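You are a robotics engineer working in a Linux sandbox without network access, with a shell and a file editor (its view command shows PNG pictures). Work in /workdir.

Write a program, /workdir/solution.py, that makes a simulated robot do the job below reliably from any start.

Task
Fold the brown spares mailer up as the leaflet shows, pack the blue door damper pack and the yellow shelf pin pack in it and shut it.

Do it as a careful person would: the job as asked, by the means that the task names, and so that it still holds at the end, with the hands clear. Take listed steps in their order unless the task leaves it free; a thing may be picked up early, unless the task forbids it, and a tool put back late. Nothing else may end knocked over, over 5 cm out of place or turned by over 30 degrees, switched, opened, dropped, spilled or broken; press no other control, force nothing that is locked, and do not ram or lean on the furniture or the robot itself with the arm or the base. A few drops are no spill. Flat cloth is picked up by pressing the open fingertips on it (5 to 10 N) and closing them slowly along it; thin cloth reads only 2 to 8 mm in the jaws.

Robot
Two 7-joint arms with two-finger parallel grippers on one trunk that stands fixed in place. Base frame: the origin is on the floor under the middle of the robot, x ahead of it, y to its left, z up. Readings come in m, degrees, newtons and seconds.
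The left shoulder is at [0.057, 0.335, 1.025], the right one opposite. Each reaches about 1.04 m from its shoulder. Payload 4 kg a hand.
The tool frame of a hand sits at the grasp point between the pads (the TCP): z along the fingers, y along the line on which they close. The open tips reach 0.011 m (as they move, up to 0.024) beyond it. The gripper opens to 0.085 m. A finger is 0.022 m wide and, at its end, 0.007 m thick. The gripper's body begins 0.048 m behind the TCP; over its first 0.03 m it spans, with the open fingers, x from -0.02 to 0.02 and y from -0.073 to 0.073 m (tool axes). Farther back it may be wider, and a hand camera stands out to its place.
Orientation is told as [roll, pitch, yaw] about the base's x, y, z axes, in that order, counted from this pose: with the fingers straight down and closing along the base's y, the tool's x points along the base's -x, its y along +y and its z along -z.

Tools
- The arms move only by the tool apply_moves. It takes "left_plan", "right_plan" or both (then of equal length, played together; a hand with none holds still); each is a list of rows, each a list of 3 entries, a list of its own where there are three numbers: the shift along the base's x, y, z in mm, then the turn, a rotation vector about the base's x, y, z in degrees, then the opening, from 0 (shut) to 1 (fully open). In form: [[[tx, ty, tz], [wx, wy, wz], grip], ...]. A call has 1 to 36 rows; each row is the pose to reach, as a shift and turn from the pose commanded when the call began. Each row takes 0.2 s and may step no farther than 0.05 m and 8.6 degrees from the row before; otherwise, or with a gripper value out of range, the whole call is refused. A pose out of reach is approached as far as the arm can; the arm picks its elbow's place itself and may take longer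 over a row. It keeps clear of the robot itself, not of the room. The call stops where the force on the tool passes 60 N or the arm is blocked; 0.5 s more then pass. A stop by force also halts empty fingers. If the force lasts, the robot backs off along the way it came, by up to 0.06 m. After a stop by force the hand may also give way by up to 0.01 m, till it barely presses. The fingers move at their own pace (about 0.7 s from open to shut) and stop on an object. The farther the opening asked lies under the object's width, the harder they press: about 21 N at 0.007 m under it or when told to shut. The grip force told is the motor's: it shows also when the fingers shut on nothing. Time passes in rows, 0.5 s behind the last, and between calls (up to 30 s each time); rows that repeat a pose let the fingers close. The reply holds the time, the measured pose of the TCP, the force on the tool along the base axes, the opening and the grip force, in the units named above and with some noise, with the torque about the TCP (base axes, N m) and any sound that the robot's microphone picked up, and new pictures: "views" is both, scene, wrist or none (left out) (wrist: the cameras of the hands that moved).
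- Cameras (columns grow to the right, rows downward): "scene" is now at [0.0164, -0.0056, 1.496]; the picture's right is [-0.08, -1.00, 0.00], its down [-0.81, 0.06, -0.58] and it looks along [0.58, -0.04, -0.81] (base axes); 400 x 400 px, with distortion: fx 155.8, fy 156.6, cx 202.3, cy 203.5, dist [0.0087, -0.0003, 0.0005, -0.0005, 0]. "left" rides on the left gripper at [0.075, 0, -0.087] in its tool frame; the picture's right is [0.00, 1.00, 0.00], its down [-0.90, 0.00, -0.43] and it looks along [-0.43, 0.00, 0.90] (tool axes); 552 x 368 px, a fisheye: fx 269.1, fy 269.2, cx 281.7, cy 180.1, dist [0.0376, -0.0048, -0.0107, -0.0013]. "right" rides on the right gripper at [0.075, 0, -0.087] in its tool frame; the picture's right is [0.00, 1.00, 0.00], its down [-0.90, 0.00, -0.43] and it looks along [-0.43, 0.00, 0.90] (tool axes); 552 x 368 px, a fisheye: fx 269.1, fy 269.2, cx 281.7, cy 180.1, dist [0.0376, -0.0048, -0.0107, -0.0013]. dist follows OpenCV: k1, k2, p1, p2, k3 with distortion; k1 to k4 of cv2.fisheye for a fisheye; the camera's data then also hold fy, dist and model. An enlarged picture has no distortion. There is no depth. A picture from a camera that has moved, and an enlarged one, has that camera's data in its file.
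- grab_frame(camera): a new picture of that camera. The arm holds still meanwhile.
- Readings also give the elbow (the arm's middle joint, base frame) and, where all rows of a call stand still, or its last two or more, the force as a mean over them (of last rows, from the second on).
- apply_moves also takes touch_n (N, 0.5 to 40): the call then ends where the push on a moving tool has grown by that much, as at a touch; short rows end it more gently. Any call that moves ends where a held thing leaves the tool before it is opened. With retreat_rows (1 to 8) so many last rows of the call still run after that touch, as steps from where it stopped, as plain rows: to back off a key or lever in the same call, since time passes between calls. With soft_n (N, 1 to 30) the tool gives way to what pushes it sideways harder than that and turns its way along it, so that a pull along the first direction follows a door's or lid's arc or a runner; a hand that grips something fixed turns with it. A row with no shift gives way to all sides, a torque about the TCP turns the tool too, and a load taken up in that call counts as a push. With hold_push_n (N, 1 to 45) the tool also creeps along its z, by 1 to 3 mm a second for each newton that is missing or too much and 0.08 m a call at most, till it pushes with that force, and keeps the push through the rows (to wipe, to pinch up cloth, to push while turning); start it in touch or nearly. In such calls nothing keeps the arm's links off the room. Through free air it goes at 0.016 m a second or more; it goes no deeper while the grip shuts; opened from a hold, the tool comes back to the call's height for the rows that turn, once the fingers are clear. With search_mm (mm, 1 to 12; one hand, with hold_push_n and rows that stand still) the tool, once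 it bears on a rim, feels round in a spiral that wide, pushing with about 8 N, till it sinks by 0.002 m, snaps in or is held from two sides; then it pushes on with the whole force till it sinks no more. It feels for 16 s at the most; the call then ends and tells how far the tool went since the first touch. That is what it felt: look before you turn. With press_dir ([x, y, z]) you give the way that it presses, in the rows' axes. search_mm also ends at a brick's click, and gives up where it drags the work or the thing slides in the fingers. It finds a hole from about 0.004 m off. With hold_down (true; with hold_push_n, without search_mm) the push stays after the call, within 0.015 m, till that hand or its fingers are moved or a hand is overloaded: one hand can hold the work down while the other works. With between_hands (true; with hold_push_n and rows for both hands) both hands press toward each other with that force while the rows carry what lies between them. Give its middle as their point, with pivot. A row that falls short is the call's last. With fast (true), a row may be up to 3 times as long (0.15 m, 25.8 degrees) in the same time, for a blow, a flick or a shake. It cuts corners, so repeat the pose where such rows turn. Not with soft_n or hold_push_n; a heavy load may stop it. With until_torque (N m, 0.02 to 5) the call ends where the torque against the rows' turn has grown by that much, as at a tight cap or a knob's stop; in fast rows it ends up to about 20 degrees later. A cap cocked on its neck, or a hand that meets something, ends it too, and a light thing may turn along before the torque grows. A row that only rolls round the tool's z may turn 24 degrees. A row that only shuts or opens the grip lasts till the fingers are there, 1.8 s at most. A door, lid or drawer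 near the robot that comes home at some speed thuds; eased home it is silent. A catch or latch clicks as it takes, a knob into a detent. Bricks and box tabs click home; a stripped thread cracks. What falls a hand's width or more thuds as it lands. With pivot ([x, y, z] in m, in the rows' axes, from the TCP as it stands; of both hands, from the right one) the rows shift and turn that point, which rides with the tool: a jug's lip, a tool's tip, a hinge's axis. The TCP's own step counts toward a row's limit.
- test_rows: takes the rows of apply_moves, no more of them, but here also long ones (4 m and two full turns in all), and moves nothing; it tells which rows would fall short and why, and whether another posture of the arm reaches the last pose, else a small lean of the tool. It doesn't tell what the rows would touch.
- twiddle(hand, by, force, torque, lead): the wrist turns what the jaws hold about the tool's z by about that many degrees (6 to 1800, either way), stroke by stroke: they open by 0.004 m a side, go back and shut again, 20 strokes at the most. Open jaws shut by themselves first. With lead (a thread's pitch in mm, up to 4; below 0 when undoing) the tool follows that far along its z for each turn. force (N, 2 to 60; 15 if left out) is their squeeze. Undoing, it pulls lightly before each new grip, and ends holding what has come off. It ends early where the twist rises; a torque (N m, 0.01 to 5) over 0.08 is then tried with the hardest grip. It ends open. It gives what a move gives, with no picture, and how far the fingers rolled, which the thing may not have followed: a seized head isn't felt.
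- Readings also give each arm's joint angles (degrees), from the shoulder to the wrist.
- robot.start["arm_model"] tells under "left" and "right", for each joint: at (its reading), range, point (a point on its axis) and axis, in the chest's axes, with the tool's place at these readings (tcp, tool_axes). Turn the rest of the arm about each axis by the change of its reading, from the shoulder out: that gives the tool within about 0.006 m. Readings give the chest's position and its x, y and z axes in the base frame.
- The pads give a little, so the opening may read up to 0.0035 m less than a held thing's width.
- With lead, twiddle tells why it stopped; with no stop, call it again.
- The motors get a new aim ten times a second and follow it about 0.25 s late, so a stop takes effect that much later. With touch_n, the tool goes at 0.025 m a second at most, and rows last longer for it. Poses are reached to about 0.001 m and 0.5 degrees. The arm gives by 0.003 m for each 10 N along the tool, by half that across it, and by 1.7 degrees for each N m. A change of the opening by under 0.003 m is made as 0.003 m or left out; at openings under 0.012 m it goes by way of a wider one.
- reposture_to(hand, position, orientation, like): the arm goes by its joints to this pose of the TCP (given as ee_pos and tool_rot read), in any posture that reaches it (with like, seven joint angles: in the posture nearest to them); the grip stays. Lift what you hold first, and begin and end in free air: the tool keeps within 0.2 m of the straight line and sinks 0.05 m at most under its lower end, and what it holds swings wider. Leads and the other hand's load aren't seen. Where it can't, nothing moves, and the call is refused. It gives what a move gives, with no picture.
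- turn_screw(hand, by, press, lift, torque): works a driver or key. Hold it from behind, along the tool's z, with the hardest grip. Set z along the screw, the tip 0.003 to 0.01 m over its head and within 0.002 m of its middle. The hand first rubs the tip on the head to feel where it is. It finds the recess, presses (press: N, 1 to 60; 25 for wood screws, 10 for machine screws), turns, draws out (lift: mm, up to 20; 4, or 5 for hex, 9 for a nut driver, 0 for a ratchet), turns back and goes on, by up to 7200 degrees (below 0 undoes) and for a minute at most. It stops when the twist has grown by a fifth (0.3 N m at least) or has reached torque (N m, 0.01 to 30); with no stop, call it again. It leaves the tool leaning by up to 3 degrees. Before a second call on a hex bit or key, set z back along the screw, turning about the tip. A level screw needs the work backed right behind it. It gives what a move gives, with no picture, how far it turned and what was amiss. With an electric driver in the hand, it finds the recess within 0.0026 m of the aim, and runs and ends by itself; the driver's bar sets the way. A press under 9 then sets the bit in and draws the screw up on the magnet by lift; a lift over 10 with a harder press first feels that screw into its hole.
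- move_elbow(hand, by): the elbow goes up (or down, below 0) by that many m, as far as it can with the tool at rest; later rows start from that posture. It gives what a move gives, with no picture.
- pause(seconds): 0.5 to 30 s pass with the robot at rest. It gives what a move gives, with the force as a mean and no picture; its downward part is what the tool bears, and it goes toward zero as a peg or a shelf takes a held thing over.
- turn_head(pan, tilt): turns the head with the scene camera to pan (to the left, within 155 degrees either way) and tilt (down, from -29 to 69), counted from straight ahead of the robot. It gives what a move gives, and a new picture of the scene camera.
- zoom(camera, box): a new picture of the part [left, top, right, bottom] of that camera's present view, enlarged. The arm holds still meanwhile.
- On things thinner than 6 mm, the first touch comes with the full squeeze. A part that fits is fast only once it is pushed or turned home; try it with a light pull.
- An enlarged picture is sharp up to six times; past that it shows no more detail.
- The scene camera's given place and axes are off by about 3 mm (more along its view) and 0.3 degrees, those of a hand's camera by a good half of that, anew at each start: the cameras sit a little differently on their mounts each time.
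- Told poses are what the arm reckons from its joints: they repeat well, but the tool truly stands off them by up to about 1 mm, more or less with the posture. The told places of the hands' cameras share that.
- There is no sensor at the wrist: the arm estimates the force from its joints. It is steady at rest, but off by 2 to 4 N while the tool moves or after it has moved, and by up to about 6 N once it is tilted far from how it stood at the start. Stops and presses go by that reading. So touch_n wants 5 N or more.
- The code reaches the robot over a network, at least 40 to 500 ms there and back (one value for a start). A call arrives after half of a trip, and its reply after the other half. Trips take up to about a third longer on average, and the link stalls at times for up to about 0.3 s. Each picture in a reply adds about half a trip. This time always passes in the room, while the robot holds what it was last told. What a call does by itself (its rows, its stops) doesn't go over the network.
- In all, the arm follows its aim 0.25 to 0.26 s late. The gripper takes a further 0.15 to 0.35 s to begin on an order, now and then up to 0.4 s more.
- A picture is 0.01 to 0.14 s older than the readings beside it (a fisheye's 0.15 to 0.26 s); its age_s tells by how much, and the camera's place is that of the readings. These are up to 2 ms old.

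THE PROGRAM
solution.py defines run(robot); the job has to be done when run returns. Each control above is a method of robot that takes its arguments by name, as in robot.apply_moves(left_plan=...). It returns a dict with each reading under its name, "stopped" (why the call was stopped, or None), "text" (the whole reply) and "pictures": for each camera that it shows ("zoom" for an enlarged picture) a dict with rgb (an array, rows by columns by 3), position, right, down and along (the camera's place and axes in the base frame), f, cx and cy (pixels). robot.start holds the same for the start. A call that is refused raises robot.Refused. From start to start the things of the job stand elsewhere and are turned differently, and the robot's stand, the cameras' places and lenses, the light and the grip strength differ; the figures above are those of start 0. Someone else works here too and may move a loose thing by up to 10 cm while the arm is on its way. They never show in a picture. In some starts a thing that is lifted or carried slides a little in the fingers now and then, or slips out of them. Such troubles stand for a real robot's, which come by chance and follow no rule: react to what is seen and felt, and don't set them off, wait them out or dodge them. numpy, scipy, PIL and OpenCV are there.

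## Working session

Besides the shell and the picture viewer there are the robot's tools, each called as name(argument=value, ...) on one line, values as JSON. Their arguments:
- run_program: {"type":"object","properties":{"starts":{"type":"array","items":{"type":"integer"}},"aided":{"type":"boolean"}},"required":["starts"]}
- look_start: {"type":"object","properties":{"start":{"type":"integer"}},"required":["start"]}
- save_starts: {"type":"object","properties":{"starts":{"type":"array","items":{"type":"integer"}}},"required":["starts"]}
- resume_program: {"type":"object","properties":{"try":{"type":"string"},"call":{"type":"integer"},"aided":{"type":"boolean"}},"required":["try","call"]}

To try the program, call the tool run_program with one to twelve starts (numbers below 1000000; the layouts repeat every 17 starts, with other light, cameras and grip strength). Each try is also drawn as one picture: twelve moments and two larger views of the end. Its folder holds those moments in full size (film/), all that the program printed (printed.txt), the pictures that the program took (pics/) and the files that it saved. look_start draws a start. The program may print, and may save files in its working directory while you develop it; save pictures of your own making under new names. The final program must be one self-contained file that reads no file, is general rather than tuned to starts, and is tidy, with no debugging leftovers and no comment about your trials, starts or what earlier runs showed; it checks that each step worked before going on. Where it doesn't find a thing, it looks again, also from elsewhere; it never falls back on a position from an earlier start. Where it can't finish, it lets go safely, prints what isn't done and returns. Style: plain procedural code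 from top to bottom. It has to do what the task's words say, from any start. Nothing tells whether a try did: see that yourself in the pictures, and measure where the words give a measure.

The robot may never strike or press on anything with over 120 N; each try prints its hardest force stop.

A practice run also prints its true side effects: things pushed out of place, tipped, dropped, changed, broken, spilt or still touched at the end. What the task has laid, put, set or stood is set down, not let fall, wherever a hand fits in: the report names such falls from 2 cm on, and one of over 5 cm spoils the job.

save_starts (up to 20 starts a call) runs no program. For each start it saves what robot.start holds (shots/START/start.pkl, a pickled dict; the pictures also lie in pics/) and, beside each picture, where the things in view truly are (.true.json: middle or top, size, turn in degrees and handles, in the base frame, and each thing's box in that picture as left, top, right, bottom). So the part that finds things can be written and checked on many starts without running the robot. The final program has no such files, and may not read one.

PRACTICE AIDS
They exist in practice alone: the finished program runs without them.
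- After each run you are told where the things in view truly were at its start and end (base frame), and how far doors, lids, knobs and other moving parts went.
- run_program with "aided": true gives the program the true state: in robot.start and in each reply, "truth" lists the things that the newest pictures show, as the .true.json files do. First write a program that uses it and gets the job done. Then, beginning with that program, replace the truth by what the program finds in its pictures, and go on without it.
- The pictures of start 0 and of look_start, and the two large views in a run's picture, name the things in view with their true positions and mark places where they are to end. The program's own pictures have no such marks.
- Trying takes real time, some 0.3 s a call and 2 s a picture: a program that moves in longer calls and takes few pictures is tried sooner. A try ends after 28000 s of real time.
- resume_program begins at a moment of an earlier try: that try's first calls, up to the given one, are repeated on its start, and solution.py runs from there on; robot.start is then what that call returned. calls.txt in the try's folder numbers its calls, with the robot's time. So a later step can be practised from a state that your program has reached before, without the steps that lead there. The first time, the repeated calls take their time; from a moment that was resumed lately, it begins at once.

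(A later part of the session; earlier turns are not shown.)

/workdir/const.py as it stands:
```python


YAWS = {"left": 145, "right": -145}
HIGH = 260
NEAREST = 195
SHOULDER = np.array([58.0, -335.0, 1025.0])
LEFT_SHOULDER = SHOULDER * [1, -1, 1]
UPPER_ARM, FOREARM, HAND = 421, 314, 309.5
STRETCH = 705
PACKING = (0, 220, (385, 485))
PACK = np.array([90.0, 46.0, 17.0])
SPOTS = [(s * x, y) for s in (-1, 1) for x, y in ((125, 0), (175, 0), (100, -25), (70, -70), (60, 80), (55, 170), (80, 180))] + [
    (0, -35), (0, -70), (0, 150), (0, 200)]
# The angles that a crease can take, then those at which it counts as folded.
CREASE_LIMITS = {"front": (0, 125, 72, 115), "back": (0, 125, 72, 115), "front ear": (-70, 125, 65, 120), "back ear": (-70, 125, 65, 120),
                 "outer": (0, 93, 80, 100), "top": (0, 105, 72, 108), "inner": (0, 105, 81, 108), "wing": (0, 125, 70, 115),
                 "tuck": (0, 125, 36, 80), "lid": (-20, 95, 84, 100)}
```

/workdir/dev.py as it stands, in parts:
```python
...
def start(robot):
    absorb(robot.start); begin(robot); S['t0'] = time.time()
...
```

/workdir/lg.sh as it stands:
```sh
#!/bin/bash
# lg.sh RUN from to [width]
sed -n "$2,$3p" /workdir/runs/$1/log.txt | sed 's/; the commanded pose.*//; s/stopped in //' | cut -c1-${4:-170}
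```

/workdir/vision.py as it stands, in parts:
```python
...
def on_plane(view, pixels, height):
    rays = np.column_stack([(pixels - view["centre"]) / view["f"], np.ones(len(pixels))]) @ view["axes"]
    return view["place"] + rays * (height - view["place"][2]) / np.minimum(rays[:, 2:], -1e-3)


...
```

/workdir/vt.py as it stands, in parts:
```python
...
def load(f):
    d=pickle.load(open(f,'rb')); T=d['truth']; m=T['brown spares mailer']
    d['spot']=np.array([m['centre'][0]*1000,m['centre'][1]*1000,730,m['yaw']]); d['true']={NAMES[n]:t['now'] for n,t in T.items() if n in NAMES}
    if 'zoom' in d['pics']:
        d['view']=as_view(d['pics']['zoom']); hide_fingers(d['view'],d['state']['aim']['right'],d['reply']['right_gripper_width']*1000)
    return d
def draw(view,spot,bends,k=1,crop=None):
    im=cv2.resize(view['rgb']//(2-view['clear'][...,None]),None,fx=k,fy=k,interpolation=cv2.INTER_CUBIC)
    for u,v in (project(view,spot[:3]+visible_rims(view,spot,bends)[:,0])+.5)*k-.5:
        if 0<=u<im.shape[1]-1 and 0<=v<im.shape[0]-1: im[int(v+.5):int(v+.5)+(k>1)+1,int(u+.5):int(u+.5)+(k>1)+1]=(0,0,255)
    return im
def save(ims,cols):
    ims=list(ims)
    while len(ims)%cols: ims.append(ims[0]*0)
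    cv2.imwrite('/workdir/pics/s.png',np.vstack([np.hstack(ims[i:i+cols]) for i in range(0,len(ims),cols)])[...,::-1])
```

```bash
cd /workdir && ./lg.sh 036_start26 177 181 420; sed -n 172,182p runs/036_start26/joints.txt | sed 's/.* r \[/r [/' | head -3; grep -E "^(17[5-9]|18[01]) " runs/036_start26/joints.txt | sed 's/.* r \[/r [/'; ./lg.sh 036_start20 262 282 200; cat > t1.py <<'E'
exec(open('/workdir/vt.py').read())
def ld(f):
    d=load(f); d['view']['place']+=d['state']['offset']@d['view']['axes']; return d
d=ld('runs/036_start26/look18.pkl'); v=d['view']; d2=ld('runs/036_start26/look17.pkl')
save([v['rgb'],draw(v,d['spot'],d['true']),d2['view']['rgb']],3)
E
python3 t1.py
```

```text
177 457 roll_side/press_home r[-92 -14 72] F[0 1 -1] w30 M=([507,2,732],90,0) right hand out of reach, approached as far as the arm can: row 4 (row 4: joint 6 at its end (1 is at the shoulder); short by 0.017 m and 0.0 degrees)
178 458 roll_side/unclamp l[47 -57 7] F[-1 0 2] w3 M=([505,3,732],90,0) 
179 460 roll_side/unclamp l[47 -57 8] F[-2 -1 0] w34 M=([504,4,731],90,0) 
180 463 roll_side/unclamp l[169 -70 169] F[-4 -1 1] w34 BW=89 
181 464 look l[169 -70 169] F[-4 -1 1] w34 r[-93 -14 90] F[1 -2 -2] w30  right hand out of reach, approached as far as the arm can: row 1 (row 1: joint 6 at its end (1 is at the shoulder); short by 0.022 m and 1.0 degrees)
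r [ 473  -87  753   42    0 -180] el [ 448 -216 1140] j [ 17  74 -12  43  -4 102 -24]
r [ 472  -87  746   42    0 -180] el [ 449 -216 1139] j [ 17  74 -12  44  -5 101 -24]
r [ 517  -87  802   42    0 -181] el [ 457 -217 1105] j [ 17  79 -18  22   0 118 -27]
r [ 517  -87  802   42    0 -180] el [ 457 -217 1105] j [ 17  79 -18  22   0 118 -27]
r [ 517  -87  802   42    0 -180] el [ 457 -217 1105] j [ 17  79 -18  22   0 118 -27]
r [ 517  -87  802   42    0 -180] el [ 457 -217 1105] j [ 17  79 -18  22   0 118 -27]
r [ 517  -88  819   41   -1 -180] el [ 457 -227 1118] j [ 15  78 -24  24   5 118 -28]
262 715 pack_up/put_in r[349 -109 239] F[0 -3 0] w68  right hand out of reach, approached as far as the arm can: row 18 (row 18: joint 4 at its end (1 is at the shoulder); short by 0.007 m and 5.0 deg
263 717 pack_up/put_in r[349 -109 216] F[1 -2 2] w68  
264 718 pack_up/put_in r[348 -110 220] F[0 -2 1] w40  
265 720 pack_up/back_off l[-37 140 200] F[-3 -1 -2] w13 r[349 -110 216] F[0 -2 1] w54  
266 722 pack_up/back_off l[-36 141 270] F[-2 0 -2] w13 r[329 -101 284] F[1 -2 0] w54  
267 724 pack_up/back_off l[-36 141 270] F[-2 0 -2] w13 r[175 -130 284] F[1 -1 -1] w54  
268 729 pack_up/look l[-36 141 271] F[-2 1 -2] w13 r[52 -52 271] F[1 -3 1] w16  
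269 732 pack_up/look l[-37 141 200] F[-1 1 2] w13 r[ 0 -20 261] F[0 -1 0] w0  
270 zoom pack_up/look/hand_view 
271 740 pack_up/look_for r[220 -131 232] F[-1 1 1] w68  
272 zoom pack_up/look_for/hand_view 
273 745 pack_up/put_in r[350 -110 239] F[-1 -2 -1] w68  right hand out of reach, approached as far as the arm can: row 18 (row 18: joint 4 at its end (1 is at the shoulder); short by 0.007 m and 5.0 d
274 747 pack_up/put_in r[349 -109 215] F[-1 -2 3] w68  
275 748 pack_up/put_in r[349 -110 220] F[-1 -1 0] w41  
276 754 pack_up/put_in r[222 -98 245] F[3 -1 1] w42  
277 759 pack_up/put_in r[12 -8 292] F[0 0 1] w42  
278 763 pack_up/put_in r[12 3 218] F[0 -1 1] w42  
279 764 pack_up/put_in r[12 4 218] F[0 -2 1] w54  
280 766 pack_up/put_in r[12 -3 262] F[-1 -2 0] w54  
281 768 pack_up/put_in r[-7 -62 471] F[1 -2 1] w46  
282 770 pack_up/look l[-36 141 200] F[-1 1 1] w13 r[-7 -21 474] F[-1 -1 1] w0  
```

View /workdir/pics/s.png

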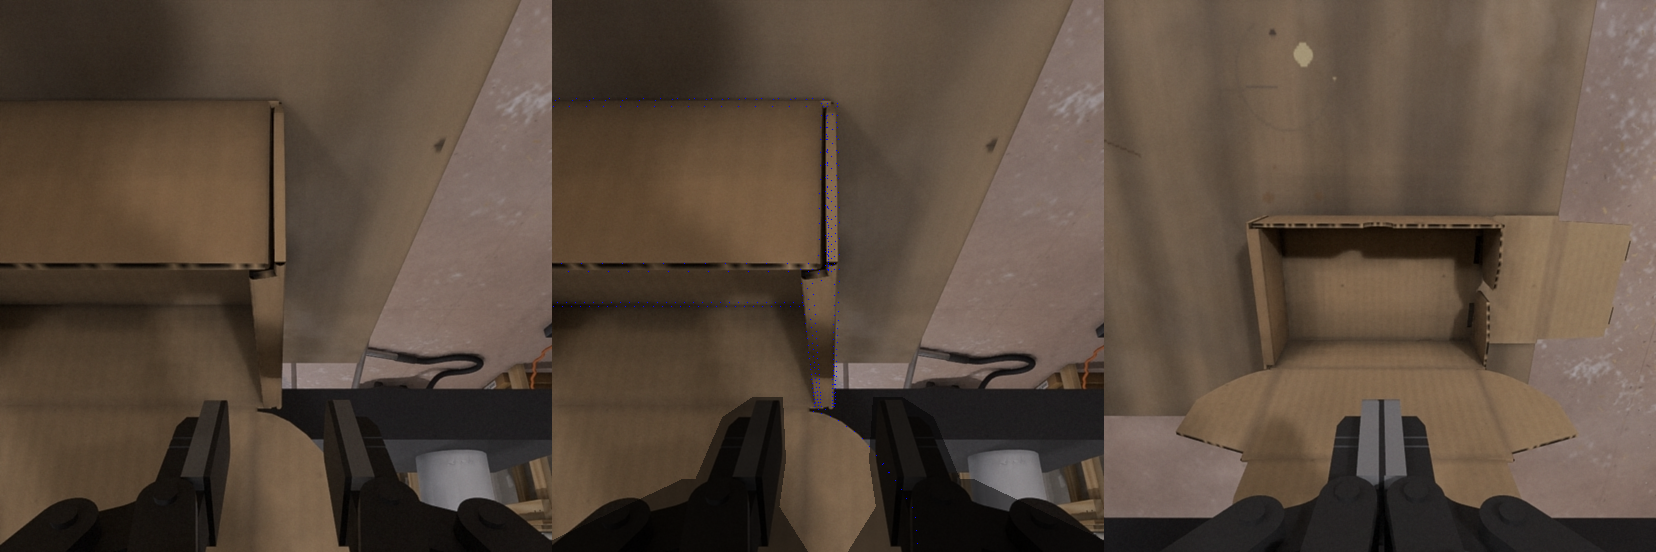

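```bash
cd /workdir && grep -n "STOP" runs/036_start34/log.txt | grep draw_near | head -2 | cut -c1-200; grep -E "^(25[0-9]|26[0-6]) " runs/036_start34/joints.txt | sed 's/ l \[.* r \[/ r [/' | tail -9; grep -h "out of reach" runs/036_start{21,25,34}/log.txt | cut -c1-220 | head; grep -n "pack_up" runs/036_start25/log.txt | cut -d: -f2- | sed 's/pack_up\///; s/; the commanded pose.*//' | cut -c1-140 | head -42
```

```text
271:271 782 pack_up/draw_near r[404 266 31] F[1 -1 -1] w26  STOP stopped in row 3 (right hand): the force on the tool changed by as much as was asked; the commanded pose now lies on the row's line, as
272:272 784 pack_up/draw_near r[399 261 28] F[-1 -2 -4] w26  STOP stopped in row 2 (right hand): the arm was blocked (hand on something outside); the commanded pose is now the measured one
258 r [ 618 -184  765   -1  -11 -229] el [ 400 -404 1262] j [-11  56 -38  81  27  49 -78]
259 r [ 421  -94  813    0  -18 -269] el [ 303 -359 1367] j [  -5   36  -36  115    8   28 -120]
260 r [ 421  -82  740    1  -18 -269] el [ 355 -327 1325] j [   2   45  -29  116   10   16 -120]
261 r [ 422  -83  739    0  -18 -269] el [ 355 -327 1325] j [   2   45  -28  116   10   16 -120]
262 r [ 421  -89  782    0  -18 -269] el [ 325 -343 1351] j [  -2   40  -32  116    8   22 -119]
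263 r [ 467  -91  787    1  -18 -269] el [ 339 -346 1339] j [  -2   42  -31  107    8   29 -116]
264 r [ 434  -83  742    1  -18 -269] el [ 354 -329 1326] j [   1   45  -28  114    9   19 -119]
265 r [ 440 -147  987    0    0 -269] el [ 209 -334 1418] j [   1   21  -34   91   12   72 -127]
266 r [ 440 -107  994    0    0 -269] el [ 224 -316 1412] j [   7   24  -34   87   14   74 -132]
27 86 raise_wall l[-107 56 61] F[0 -1 0] w85  left hand out of reach, approached as far as the arm can: row 10 (row 10: the arm would meet the robot's body; short by 0.001 m and 3.0 degrees)
28 87 raise_wall l[-107 57 44] F[0 -1 1] w85  left hand out of reach, approached as far as the arm can: row 3 (row 3: the arm would meet the robot's body; short by 0.008 m and 0.0 degrees)
153 438 roll_side/press_home r[92 24 26] F[1 1 0] w30  right hand out of reach, approached as far as the arm can: row 1 (row 1: joint 4 at its end (1 is at the shoulder); short by 0.011 m and 0.0 degrees)
286 829 pack_up/look l[-43 141 272] F[0 -1 2] w26 r[53 25 261] F[1 1 2] w14  right hand out of reach, approached as far as the arm can: row 12 (row 12: joint 7 at its end (1 is at the shoulder); short by 0.007 m and 8.0 
356 1039 pack_up/look l[-44 141 270] F[0 0 0] w85 r[52 26 261] F[0 0 4] w14  right hand out of reach, approached as far as the arm can: row 12 (row 12: joint 6, 7 at its end (1 is at the shoulder); short by 0.006 m and 8
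231 664 look_for r[183 -174 233] F[-1 0 -1] w69  
232 zoom look_for/hand_view 
233 669 draw_near r[387 -141 44] F[-2 -1 0] w26  
234 670 draw_near r[391 -140 16] F[-1 -1 0] w26  
235 674 draw_near r[244 -113 9] F[0 0 0] w26 b=([697,-91,738],-101,0) 
236 675 draw_near r[252 -115 69] F[1 -1 -1] w26  
237 679 look l[-54 141 200] F[-2 2 0] w0 r[ 0 -20 261] F[0 -1 0] w0  
238 zoom look/hand_view 
239 688 look_for r[161 -121 233] F[-1 0 -1] w69  
240 zoom look_for/hand_view 
241 694 put_in r[206 -111 29] F[0 0 0] w69  
242 696 put_in r[206 -111 5] F[1 -1 1] w69  
243 698 put_in r[206 -112 10] F[0 -1 3] w45 b=([698,-91,739],-101,0) 
244 702 put_in r[-19 -7 82] F[0 -1 0] w45 b=([472,11,814],-90,0) 
245 705 put_in r[-19 5 9] F[0 0 4] w45 b=([471,22,742],-90,0) 
246 707 put_in r[-19 5 8] F[1 0 1] w54 M=([490,18,731],1,0) b=([471,23,741],-90,0) 
247 708 put_in r[-19 -2 51] F[0 1 1] w54  
248 710 put_in r[28 -3 56] F[1 0 0] w0  
249 714 put_in r[-6 5 11] F[0 0 1] w0 M=([482,19,731],0,0) b=([438,23,741],-91,0) 
250 716 put_in r[-1 -60 256] F[0 1 0] w47 lid=-3 
251 718 look l[-54 140 200] F[0 1 -3] w0 r[-1 -20 263] F[0 -1 0] w0  
252 zoom look/hand_view 
253 727 look_for r[145 -52 235] F[-1 1 1] w69  
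254 zoom look_for/hand_view 
255 734 draw_near r[394 175 44] F[0 -1 0] w26  
256 735 draw_near r[399 177 16] F[-1 -1 2] w26  
257 738 draw_near r[415 84 16] F[-1 0 1] w26 y=([908,35,738],87,0) 
258 740 draw_near r[413 93 75] F[-1 -1 0] w26  
259 745 look l[-46 141 200] F[-1 1 0] w0 r[ 0 -20 261] F[0 0 0] w0  
260 zoom look/hand_view 
261 754 look_for r[159 -81 234] F[-1 -1 0] w68  
262 zoom look_for/hand_view 
263 761 draw_near r[480 25 44] F[0 -1 0] w25  
264 763 draw_near r[484 25 17] F[-1 -1 0] w25  
265 767 draw_near r[223 -20 10] F[1 0 1] w25 y=([670,-10,738],99,0) 
266 768 draw_near r[231 -19 70] F[0 -1 -1] w25 y=([669,-10,738],99,0) 
267 773 look l[-47 141 200] F[0 1 1] w0 r[ 0 -20 263] F[0 0 0] w0  
268 zoom look/hand_view 
269 782 look_for r[140 -52 231] F[0 -1 0] w68  
270 zoom look_for/hand_view 
271 788 put_in r[188 -30 30] F[0 2 0] w68  
272 789 put_in r[187 -30 5] F[0 0 0] w68  
```

```bash
cd /workdir && grep -E "look_for" runs/036_start34/log.txt | grep zoom | head -3; ls runs/036_start34/look*.pkl | wc -l; python3 - <<'E'
import pickle,glob,cv2,numpy as np
ims=[]
for f in sorted(glob.glob('/workdir/runs/036_start34/look*.pkl')):
    d=pickle.load(open(f,'rb'))
    if 'look_for' in d['tag']: ims.append(d['pics']['zoom']['rgb']); print(f[-10:],d['n'])
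    if len(ims)==3: break
d=pickle.load(open('/workdir/runs/036_start34/look02.pkl','rb'))
cv2.imwrite('/workdir/pics/s.png',np.hstack([ims[-1],cv2.resize(d['pics']['scene']['rgb'],(552,552))])[...,::-1])
E
```

```text
246 zoom pack_up/look_for/hand_view 
254 zoom pack_up/look_for/hand_view 
269 zoom pack_up/look_for/hand_view 
49
look28.pkl 246
look30.pkl 254
look32.pkl 269
```

View /workdir/pics/s.png

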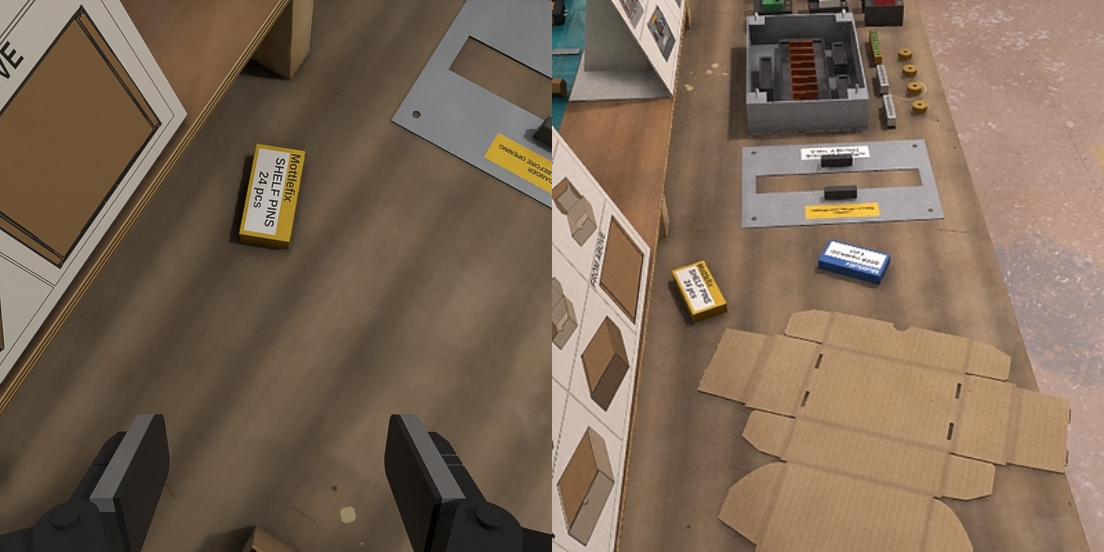

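```bash
cd /workdir && grep -H "out of reach" runs/03[136]*/log.txt | sed 's/runs.//; s/.log.txt//; s/F\[[^]]*\]//g; s/approached as far as the arm can//; s/(1 is at the shoulder)//; s/hand out of reach//; s/M=([^)]*)//' | grep -v "036_start2[67]\|036_start20.*put_in" | cut -c1-190; grep -E "^(14[5-9]|15[0-8]) " runs/036_start25/joints.txt | sed 's/ l \[.* r \[/ r [/' | sed -n '1p;7,12p'; python3 - <<'E'
exec(open('/workdir/vt.py').read())
d=load('runs/036_start34/look32.pkl'); v=d['view']
print(on_plane(v,np.array([[283.,2],[130,212],[0,402]]),845), on_plane(v,np.array([[0.,416],[130,224]]),830), on_plane(v,np.array([[292.,78],[310,55],[250,66]]),730))
E
```

```text
036_start20:144 401 roll_side/press_home r[93 5 52]  w30  right , : row 3 (row 3: joint 4 at its end ; short by 0.023 m and 0.0 degrees)
036_start20:372 1029 _run_module_as_main/back_off l[-37 139 237]  w52 r[-8 -25 497]  w13  right , : row 2 (row 2: joint 6 at its end ; short by 0.008 m and 2.0 degrees)
036_start21:27 86 raise_wall l[-107 56 61]  w85  left , : row 10 (row 10: the arm would meet the robot's body; short by 0.001 m and 3.0 degrees)
036_start21:28 87 raise_wall l[-107 57 44]  w85  left , : row 3 (row 3: the arm would meet the robot's body; short by 0.008 m and 0.0 degrees)
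036_start34:153 438 roll_side/press_home r[92 24 26]  w30  right , : row 1 (row 1: joint 4 at its end ; short by 0.011 m and 0.0 degrees)
036_start34:286 829 pack_up/look l[-43 141 272]  w26 r[53 25 261]  w14  right , : row 12 (row 12: joint 7 at its end ; short by 0.007 m and 8.0 degrees)
036_start34:356 1039 pack_up/look l[-44 141 270]  w85 r[52 26 261]  w14  right , : row 12 (row 12: joint 6, 7 at its end ; short by 0.006 m and 8.0 degrees)
145 r [ 438 -142  869    0    0    0] el [ 339 -414 1328] j [-15  45 -68 104  46  65 111]
152 r [ 561  -51  750    0    0 -270] el [ 340 -153 1284] j [  33   52    8   78   -8   50 -114]
153 r [ 525  -51  994    0    0 -180] el [ 273 -233 1375] j [ 26  34  -9  66   5  80 -34]
155 r [ 564 -250  849    0  -20 -181] el [ 315 -401 1352] j [-14  39 -17  90 -12  53   8]
156 r [ 564 -250  849    0  -20 -181] el [ 315 -401 1352] j [-14  39 -17  90 -12  53   8]
157 r [ 564 -250  849    0  -20 -181] el [ 315 -401 1352] j [-14  39 -17  90 -12  53   8]
158 r [ 529 -274  664    0  -45 -181] el [ 369 -580 1163] j [-38  71 -28  92 -22  42  42]
[[860.5 151.6 845. ]
 [674.6 155.  845. ]
 [530.6 153.3 845. ]] [[518.6 156.8 830. ]
 [671.2 159.1 830. ]] [[906.2 166.5 730. ]
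 [937.6 164.4 730. ]
 [895.7 209.2 730. ]]
```

```bash
cd /workdir && grep -E "^(26[6-9]|27[0-9]|28[0-9]) " runs/036_start34/joints.txt | sed 's/ l \[.* r \[/ r [/'; python3 - <<'E'
import re,glob,numpy as np
for f in sorted(glob.glob('/workdir/runs/036_start2[015]/joints.txt'))+glob.glob('/workdir/runs/033_start41/joints.txt'):
    L=[];R=[]
    for l in open(f):
        v=[np.array(x.split(),float) for x in re.findall(r'\[([^\]]*)\]',l)]; L.append(v[2]); R.append(v[5])
    print(f[-22:-11],'L',np.min(L[4:],0),np.max(L[4:],0),'\n      R',np.min(R[4:],0),np.max(R[4:],0))
import pickle
print([j['range'] for j in pickle.load(open('/workdir/shots/0/start.pkl','rb'))['arm_model']['right']['joints']] if 'joints' in pickle.load(open('/workdir/shots/0/start.pkl','rb'))['arm_model']['right'] else pickle.load(open('/workdir/shots/0/start.pkl','rb'))['arm_model']['right'].keys())
E
```

```text
266 r [ 440 -107  994    0    0 -269] el [ 224 -316 1412] j [   7   24  -34   87   14   74 -132]
268 r [ 607    3  963  -28  -17 -148] el [ 308 -344 1365] j [ -1  37 -53  93  55  39 -42]
270 r [ 826  178  764  -45  -31 -133] el [ 427 -156 1134] j [ 26  75 -18  53 107   7 -78]
271 r [ 833  183  761  -45  -32 -132] el [ 434 -166 1127] j [ 24  76 -22  52 113   8 -80]
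272 r [ 828  178  758  -42  -30 -132] el [ 376  -77 1139] j [ 40  74  18  52  96 -11 -97]
273 r [ 828  179  757  -42  -30 -132] el [ 376  -77 1138] j [ 40  74  18  52  96 -11 -97]
274 r [ 786  135  799  -42  -29 -132] el [ 344  -80 1210] j [ 42  64  21  71  65 -15 -64]
275 r [ 555   -3  990  -42  -30 -132] el [ 135 -216 1423] j [ 59  18  34 121  56 -16 -45]
276 r [ 429 -107  993    0   -1 -269] el [ 213 -319 1417] j [   6   22  -34   90   12   72 -132]
278 r [ 606    5  963  -29  -18 -148] el [ 301 -339 1370] j [  0  36 -51  94  54  36 -42]
280 r [ 825  180  763  -44  -32 -132] el [ 424 -149 1135] j [ 27  75 -15  52 101   4 -74]
281 r [ 831  185  760  -43  -33 -131] el [ 425 -152 1133] j [ 27  75 -15  52 102   4 -74]
282 r [ 826  180  757  -41  -31 -131] el [ 375  -75 1137] j [ 40  74  20  52  96 -14 -98]
283 r [ 827  180  756  -41  -31 -131] el [ 377  -76 1137] j [  40   74   19   51   99  -14 -100]
284 r [ 783  140  790  -41  -30 -130] el [ 355  -92 1208] j [ 40  64  17  70  70 -13 -65]
285 r [ 555   -3  990  -41  -30 -131] el [ 141 -226 1424] j [ 55  18  30 121  60 -15 -47]
286 r [ 484  -61  991  -18  -14 -209] el [ 182   53 1150] j [  74   72  128  104   96 -114 -176]
288 r [ 605    4  963  -28  -17 -148] el [ 158   22 1234] j [  76   59   96   96   94  -74 -123]
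036_start20 L [   1.   24.  -61.   45.  -17.   37. -131.] [ 55.  65.  13. 103.  61.  84. 121.] 
      R [ -78.   20. -110.    1.  -45.    9. -140.] [ 35. 107.  14. 145. 141. 118. 175.]
036_start21 L [-130. -112. -155.   75. -105.   19.  -87.] [-84.   0. -46. 125.   2. 118. 172.] 
      R [ -73.   12.  -90.   25.  -74.  -17. -147.] [ 69. 110.  46. 140. 134.  91. 162.]
036_start25 L [ -18.   19.  -70.   60.  -16.   31. -126.] [ 45.  61.   2. 114.  70.  80. 124.] 
      R [ -67.   25.  -92.   24.  -47.  -21. -142.] [ 46. 107.  25. 132. 131. 102. 166.]
033_start41 L [ -46.    4.  -93.   86.    2.   18. -136.] [ 38.  57. -15. 129.  86.  72. 138.] 
      R [ -55.   17.  -92.   35.  -32.    0. -143.] [ 44. 103.   9. 131. 127.  99. 145.]
dict_keys(['at', 'range', 'point', 'axis', 'slides', 'tcp', 'tool_axes'])
```

```bash
cd /workdir && sed 's/ r \[.*//' runs/036_start21/joints.txt | sed -n '1,4p;12,14p;19,22p;60p;100p'; python3 - <<'E'
import pickle,numpy as np
np.set_printoptions(precision=0,suppress=True,linewidth=200)
d=pickle.load(open('/workdir/shots/0/start.pkl','rb')); print(d['arm_model']['right']['range'])
for s in range(17):
    d=pickle.load(open(f'/workdir/shots/{s}/start.pkl','rb'))
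    print(s,*[f"{np.array(d[h+'_ee_pos'])*1000} {np.array(d[h+'_joint angles'])}" for h in ('left','right')])
E
for s in 25 26 27 34; do head -3 runs/036_start$s/joints.txt | tail -2 | head -1 | cut -c1-190; done
```

```text
1 l [ 331  449 1203    0    0    0] el [  36  480 1418] j [ -94   22 -106   76   22  109  175]
2 l [ 331  449 1190    0    0    0] el [  35  480 1418] j [ -94   22 -106   76   22  109  175]
4 l [ 331  449 1190    0    0    0] el [  35  480 1418] j [ -94   22 -106   76   22  109  175]
6 l [341 161 931   0   0   0] el [  76  204 1426] j [-104  -17 -119  113  -17   59  172]
17 l [540 148 744   0   0 180] el [ 277   -9 1150] j [-124  -72 -103   91  -72   78   31]
18 l [540 148 733   0   0 180] el [ 278  -10 1143] j [-125  -73 -103   91  -73   77   32]
19 l [522  47 733   0   0 180] el [ 226  -41 1135] j [-116  -74 -104   84  -72   78   17]
25 l [ 434 -121  735   -1   15  273] el [ 119  -85 1061] j [-100  -84  -92   89  -99   90  -84]
26 l [372 -81 791 -12   5 114] el [   2  -87 1026] j [-84 -89 -74 103 -92  94  71]
27 l [343 -74 791 -18   1  38] el [ 20 -62 877] j [ -85 -110  -47  106 -103  118  139]
28 l [343 -74 774 -18   1  39] el [ 19 -55 861] j [ -85 -112  -48  106 -105  117  138]
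70 l [341 160 930   0   0   1] el [ 103  251 1436] j [-130  -12 -152  116   -7   54  160]
115 l [393   0 739   0   8 270] el [ 127  -41 1213] j [-102  -63 -112  107  -75   66  -68]
[[-175.0, 175.0], [-126.0, 126.0], [-175.0, 175.0], [2.0, 145.0], [-175.0, 175.0], [-117.0, 117.0], [-175.0, 175.0]]
0 [ 333.  546. 1072.] [ -30.    5.   10.   96.   -1.   79. -140.] [ 524. -344. 1015.] [-40.  39. -70.  82.  37.  84. 150.]
1 [ 477.  261. 1073.] [-26.  23. -53.  82.  18.  84. 154.] [ 487. -242. 1024.] [-23.  27. -53.  87.  22.  77. 148.]
2 [ 517.  166. 1036.] [ -4.  30. -41.  75.  20.  82. 144.] [ 514. -176. 1028.] [ -8.  31. -46.  78.  22.  80. 143.]
3 [ 443.  120. 1064.] [  0.  23. -43.  81.  15.  82. 137.] [ 543. -261.  979.] [-23.  38. -56.  82.  32.  77. 146.]
4 [ 435.  151. 1070.] [ -1.  18. -36.  84.  11.  81. 144.] [ 518. -296. 1001.] [-30.  34. -57.  85.  28.  77. 151.]
5 [ 504.  203. 1016.] [ -8.  27. -37.  83.  16.  76. 150.] [ 488. -238.  988.] [-21.  29. -50.  91.  23.  71. 147.]
6 [402. 222. 974.] [ -9.  14. -32. 107.   9.  61. 153.] [ 525. -270.  980.] [-26.  36. -57.  86.  31.  75. 146.]
7 [ 498.  344. 1067.] [-43.  35. -75.  80.  33.  90. 152.] [ 521. -154.  970.] [ -2.  34. -39.  82.  22.  72. 141.]
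8 [ 464.  282. 1072.] [ -39.   48. -102.   85.   48.  102.  125.] [ 425. -177. 1065.] [-12.  17. -46.  88.  12.  80. 144.]
9 [ 428.  168. 1058.] [ -6.  17. -39.  88.  11.  79. 145.] [ 506. -198. 1047.] [-13.  30. -50.  78.  22.  83. 144.]
10 [ 508.  191. 1006.] [ -9.  30. -42.  83.  20.  75. 145.] [ 425. -177. 1064.] [-12.  17. -46.  88.  13.  80. 144.]
11 [ 491.  234. 1003.] [-14.  25. -40.  89.  17.  72. 152.] [ 540. -302.  975.] [-32.  43. -67.  84.  40.  80. 144.]
12 [ 510.  186. 1006.] [ -7.  29. -39.  82.  19.  75. 146.] [ 498. -217.  969.] [-18.  33. -53.  90.  27.  70. 141.]
13 [ 504.  203. 1029.] [-13.  29. -47.  81.  21.  79. 146.] [ 475. -265. 1061.] [-36.  34. -77.  84.  33.  88. 140.]
14 [ 505.  199. 1011.] [ -9.  28. -41.  83.  19.  76. 147.] [ 498. -219. 1017.] [-22.  33. -61.  84.  29.  80. 140.]
15 [ 491.  233. 1069.] [-20.  26. -52.  79.  20.  84. 149.] [ 518. -163. 1002.] [ -3.  32. -39.  80.  20.  76. 144.]
16 [ 518.  165. 1008.] [ -6.  32. -45.  79.  23.  78. 142.] [ 500. -213. 1046.] [-17.  29. -53.  80.  23.  82. 145.]
2 l [ 330  450 1190    0    0    0] el [  36  480 1417] j [ -94   22 -106   75   23  109  176] r [ 330 -450 1190    0    0    0] el [  35 -481 1417] j [ -94   22 -106   76   22  109  175]
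2 l [ 331  449 1190    0    0    0] el [  37  479 1418] j [ -94   22 -105   75   22  109  175] r [ 330 -450 1190    0    0    0] el [  36 -481 1417] j [ -94   22 -106   75   23  109  175]
2 l [ 330  450 1190    0    0    0] el [  35  480 1417] j [ -94   22 -106   76   23  109  175] r [ 330 -450 1190    0    0    0] el [  34 -479 1418] j [ -95   22 -106   76   22  109  175]
2 l [ 330  450 1190    0    0    0] el [  35  480 1418] j [ -94   22 -106   75   22  109  175] r [ 330 -450 1190    0    0    0] el [  42 -502 1409] j [ -91   25 -108   75   26  111  171]
```

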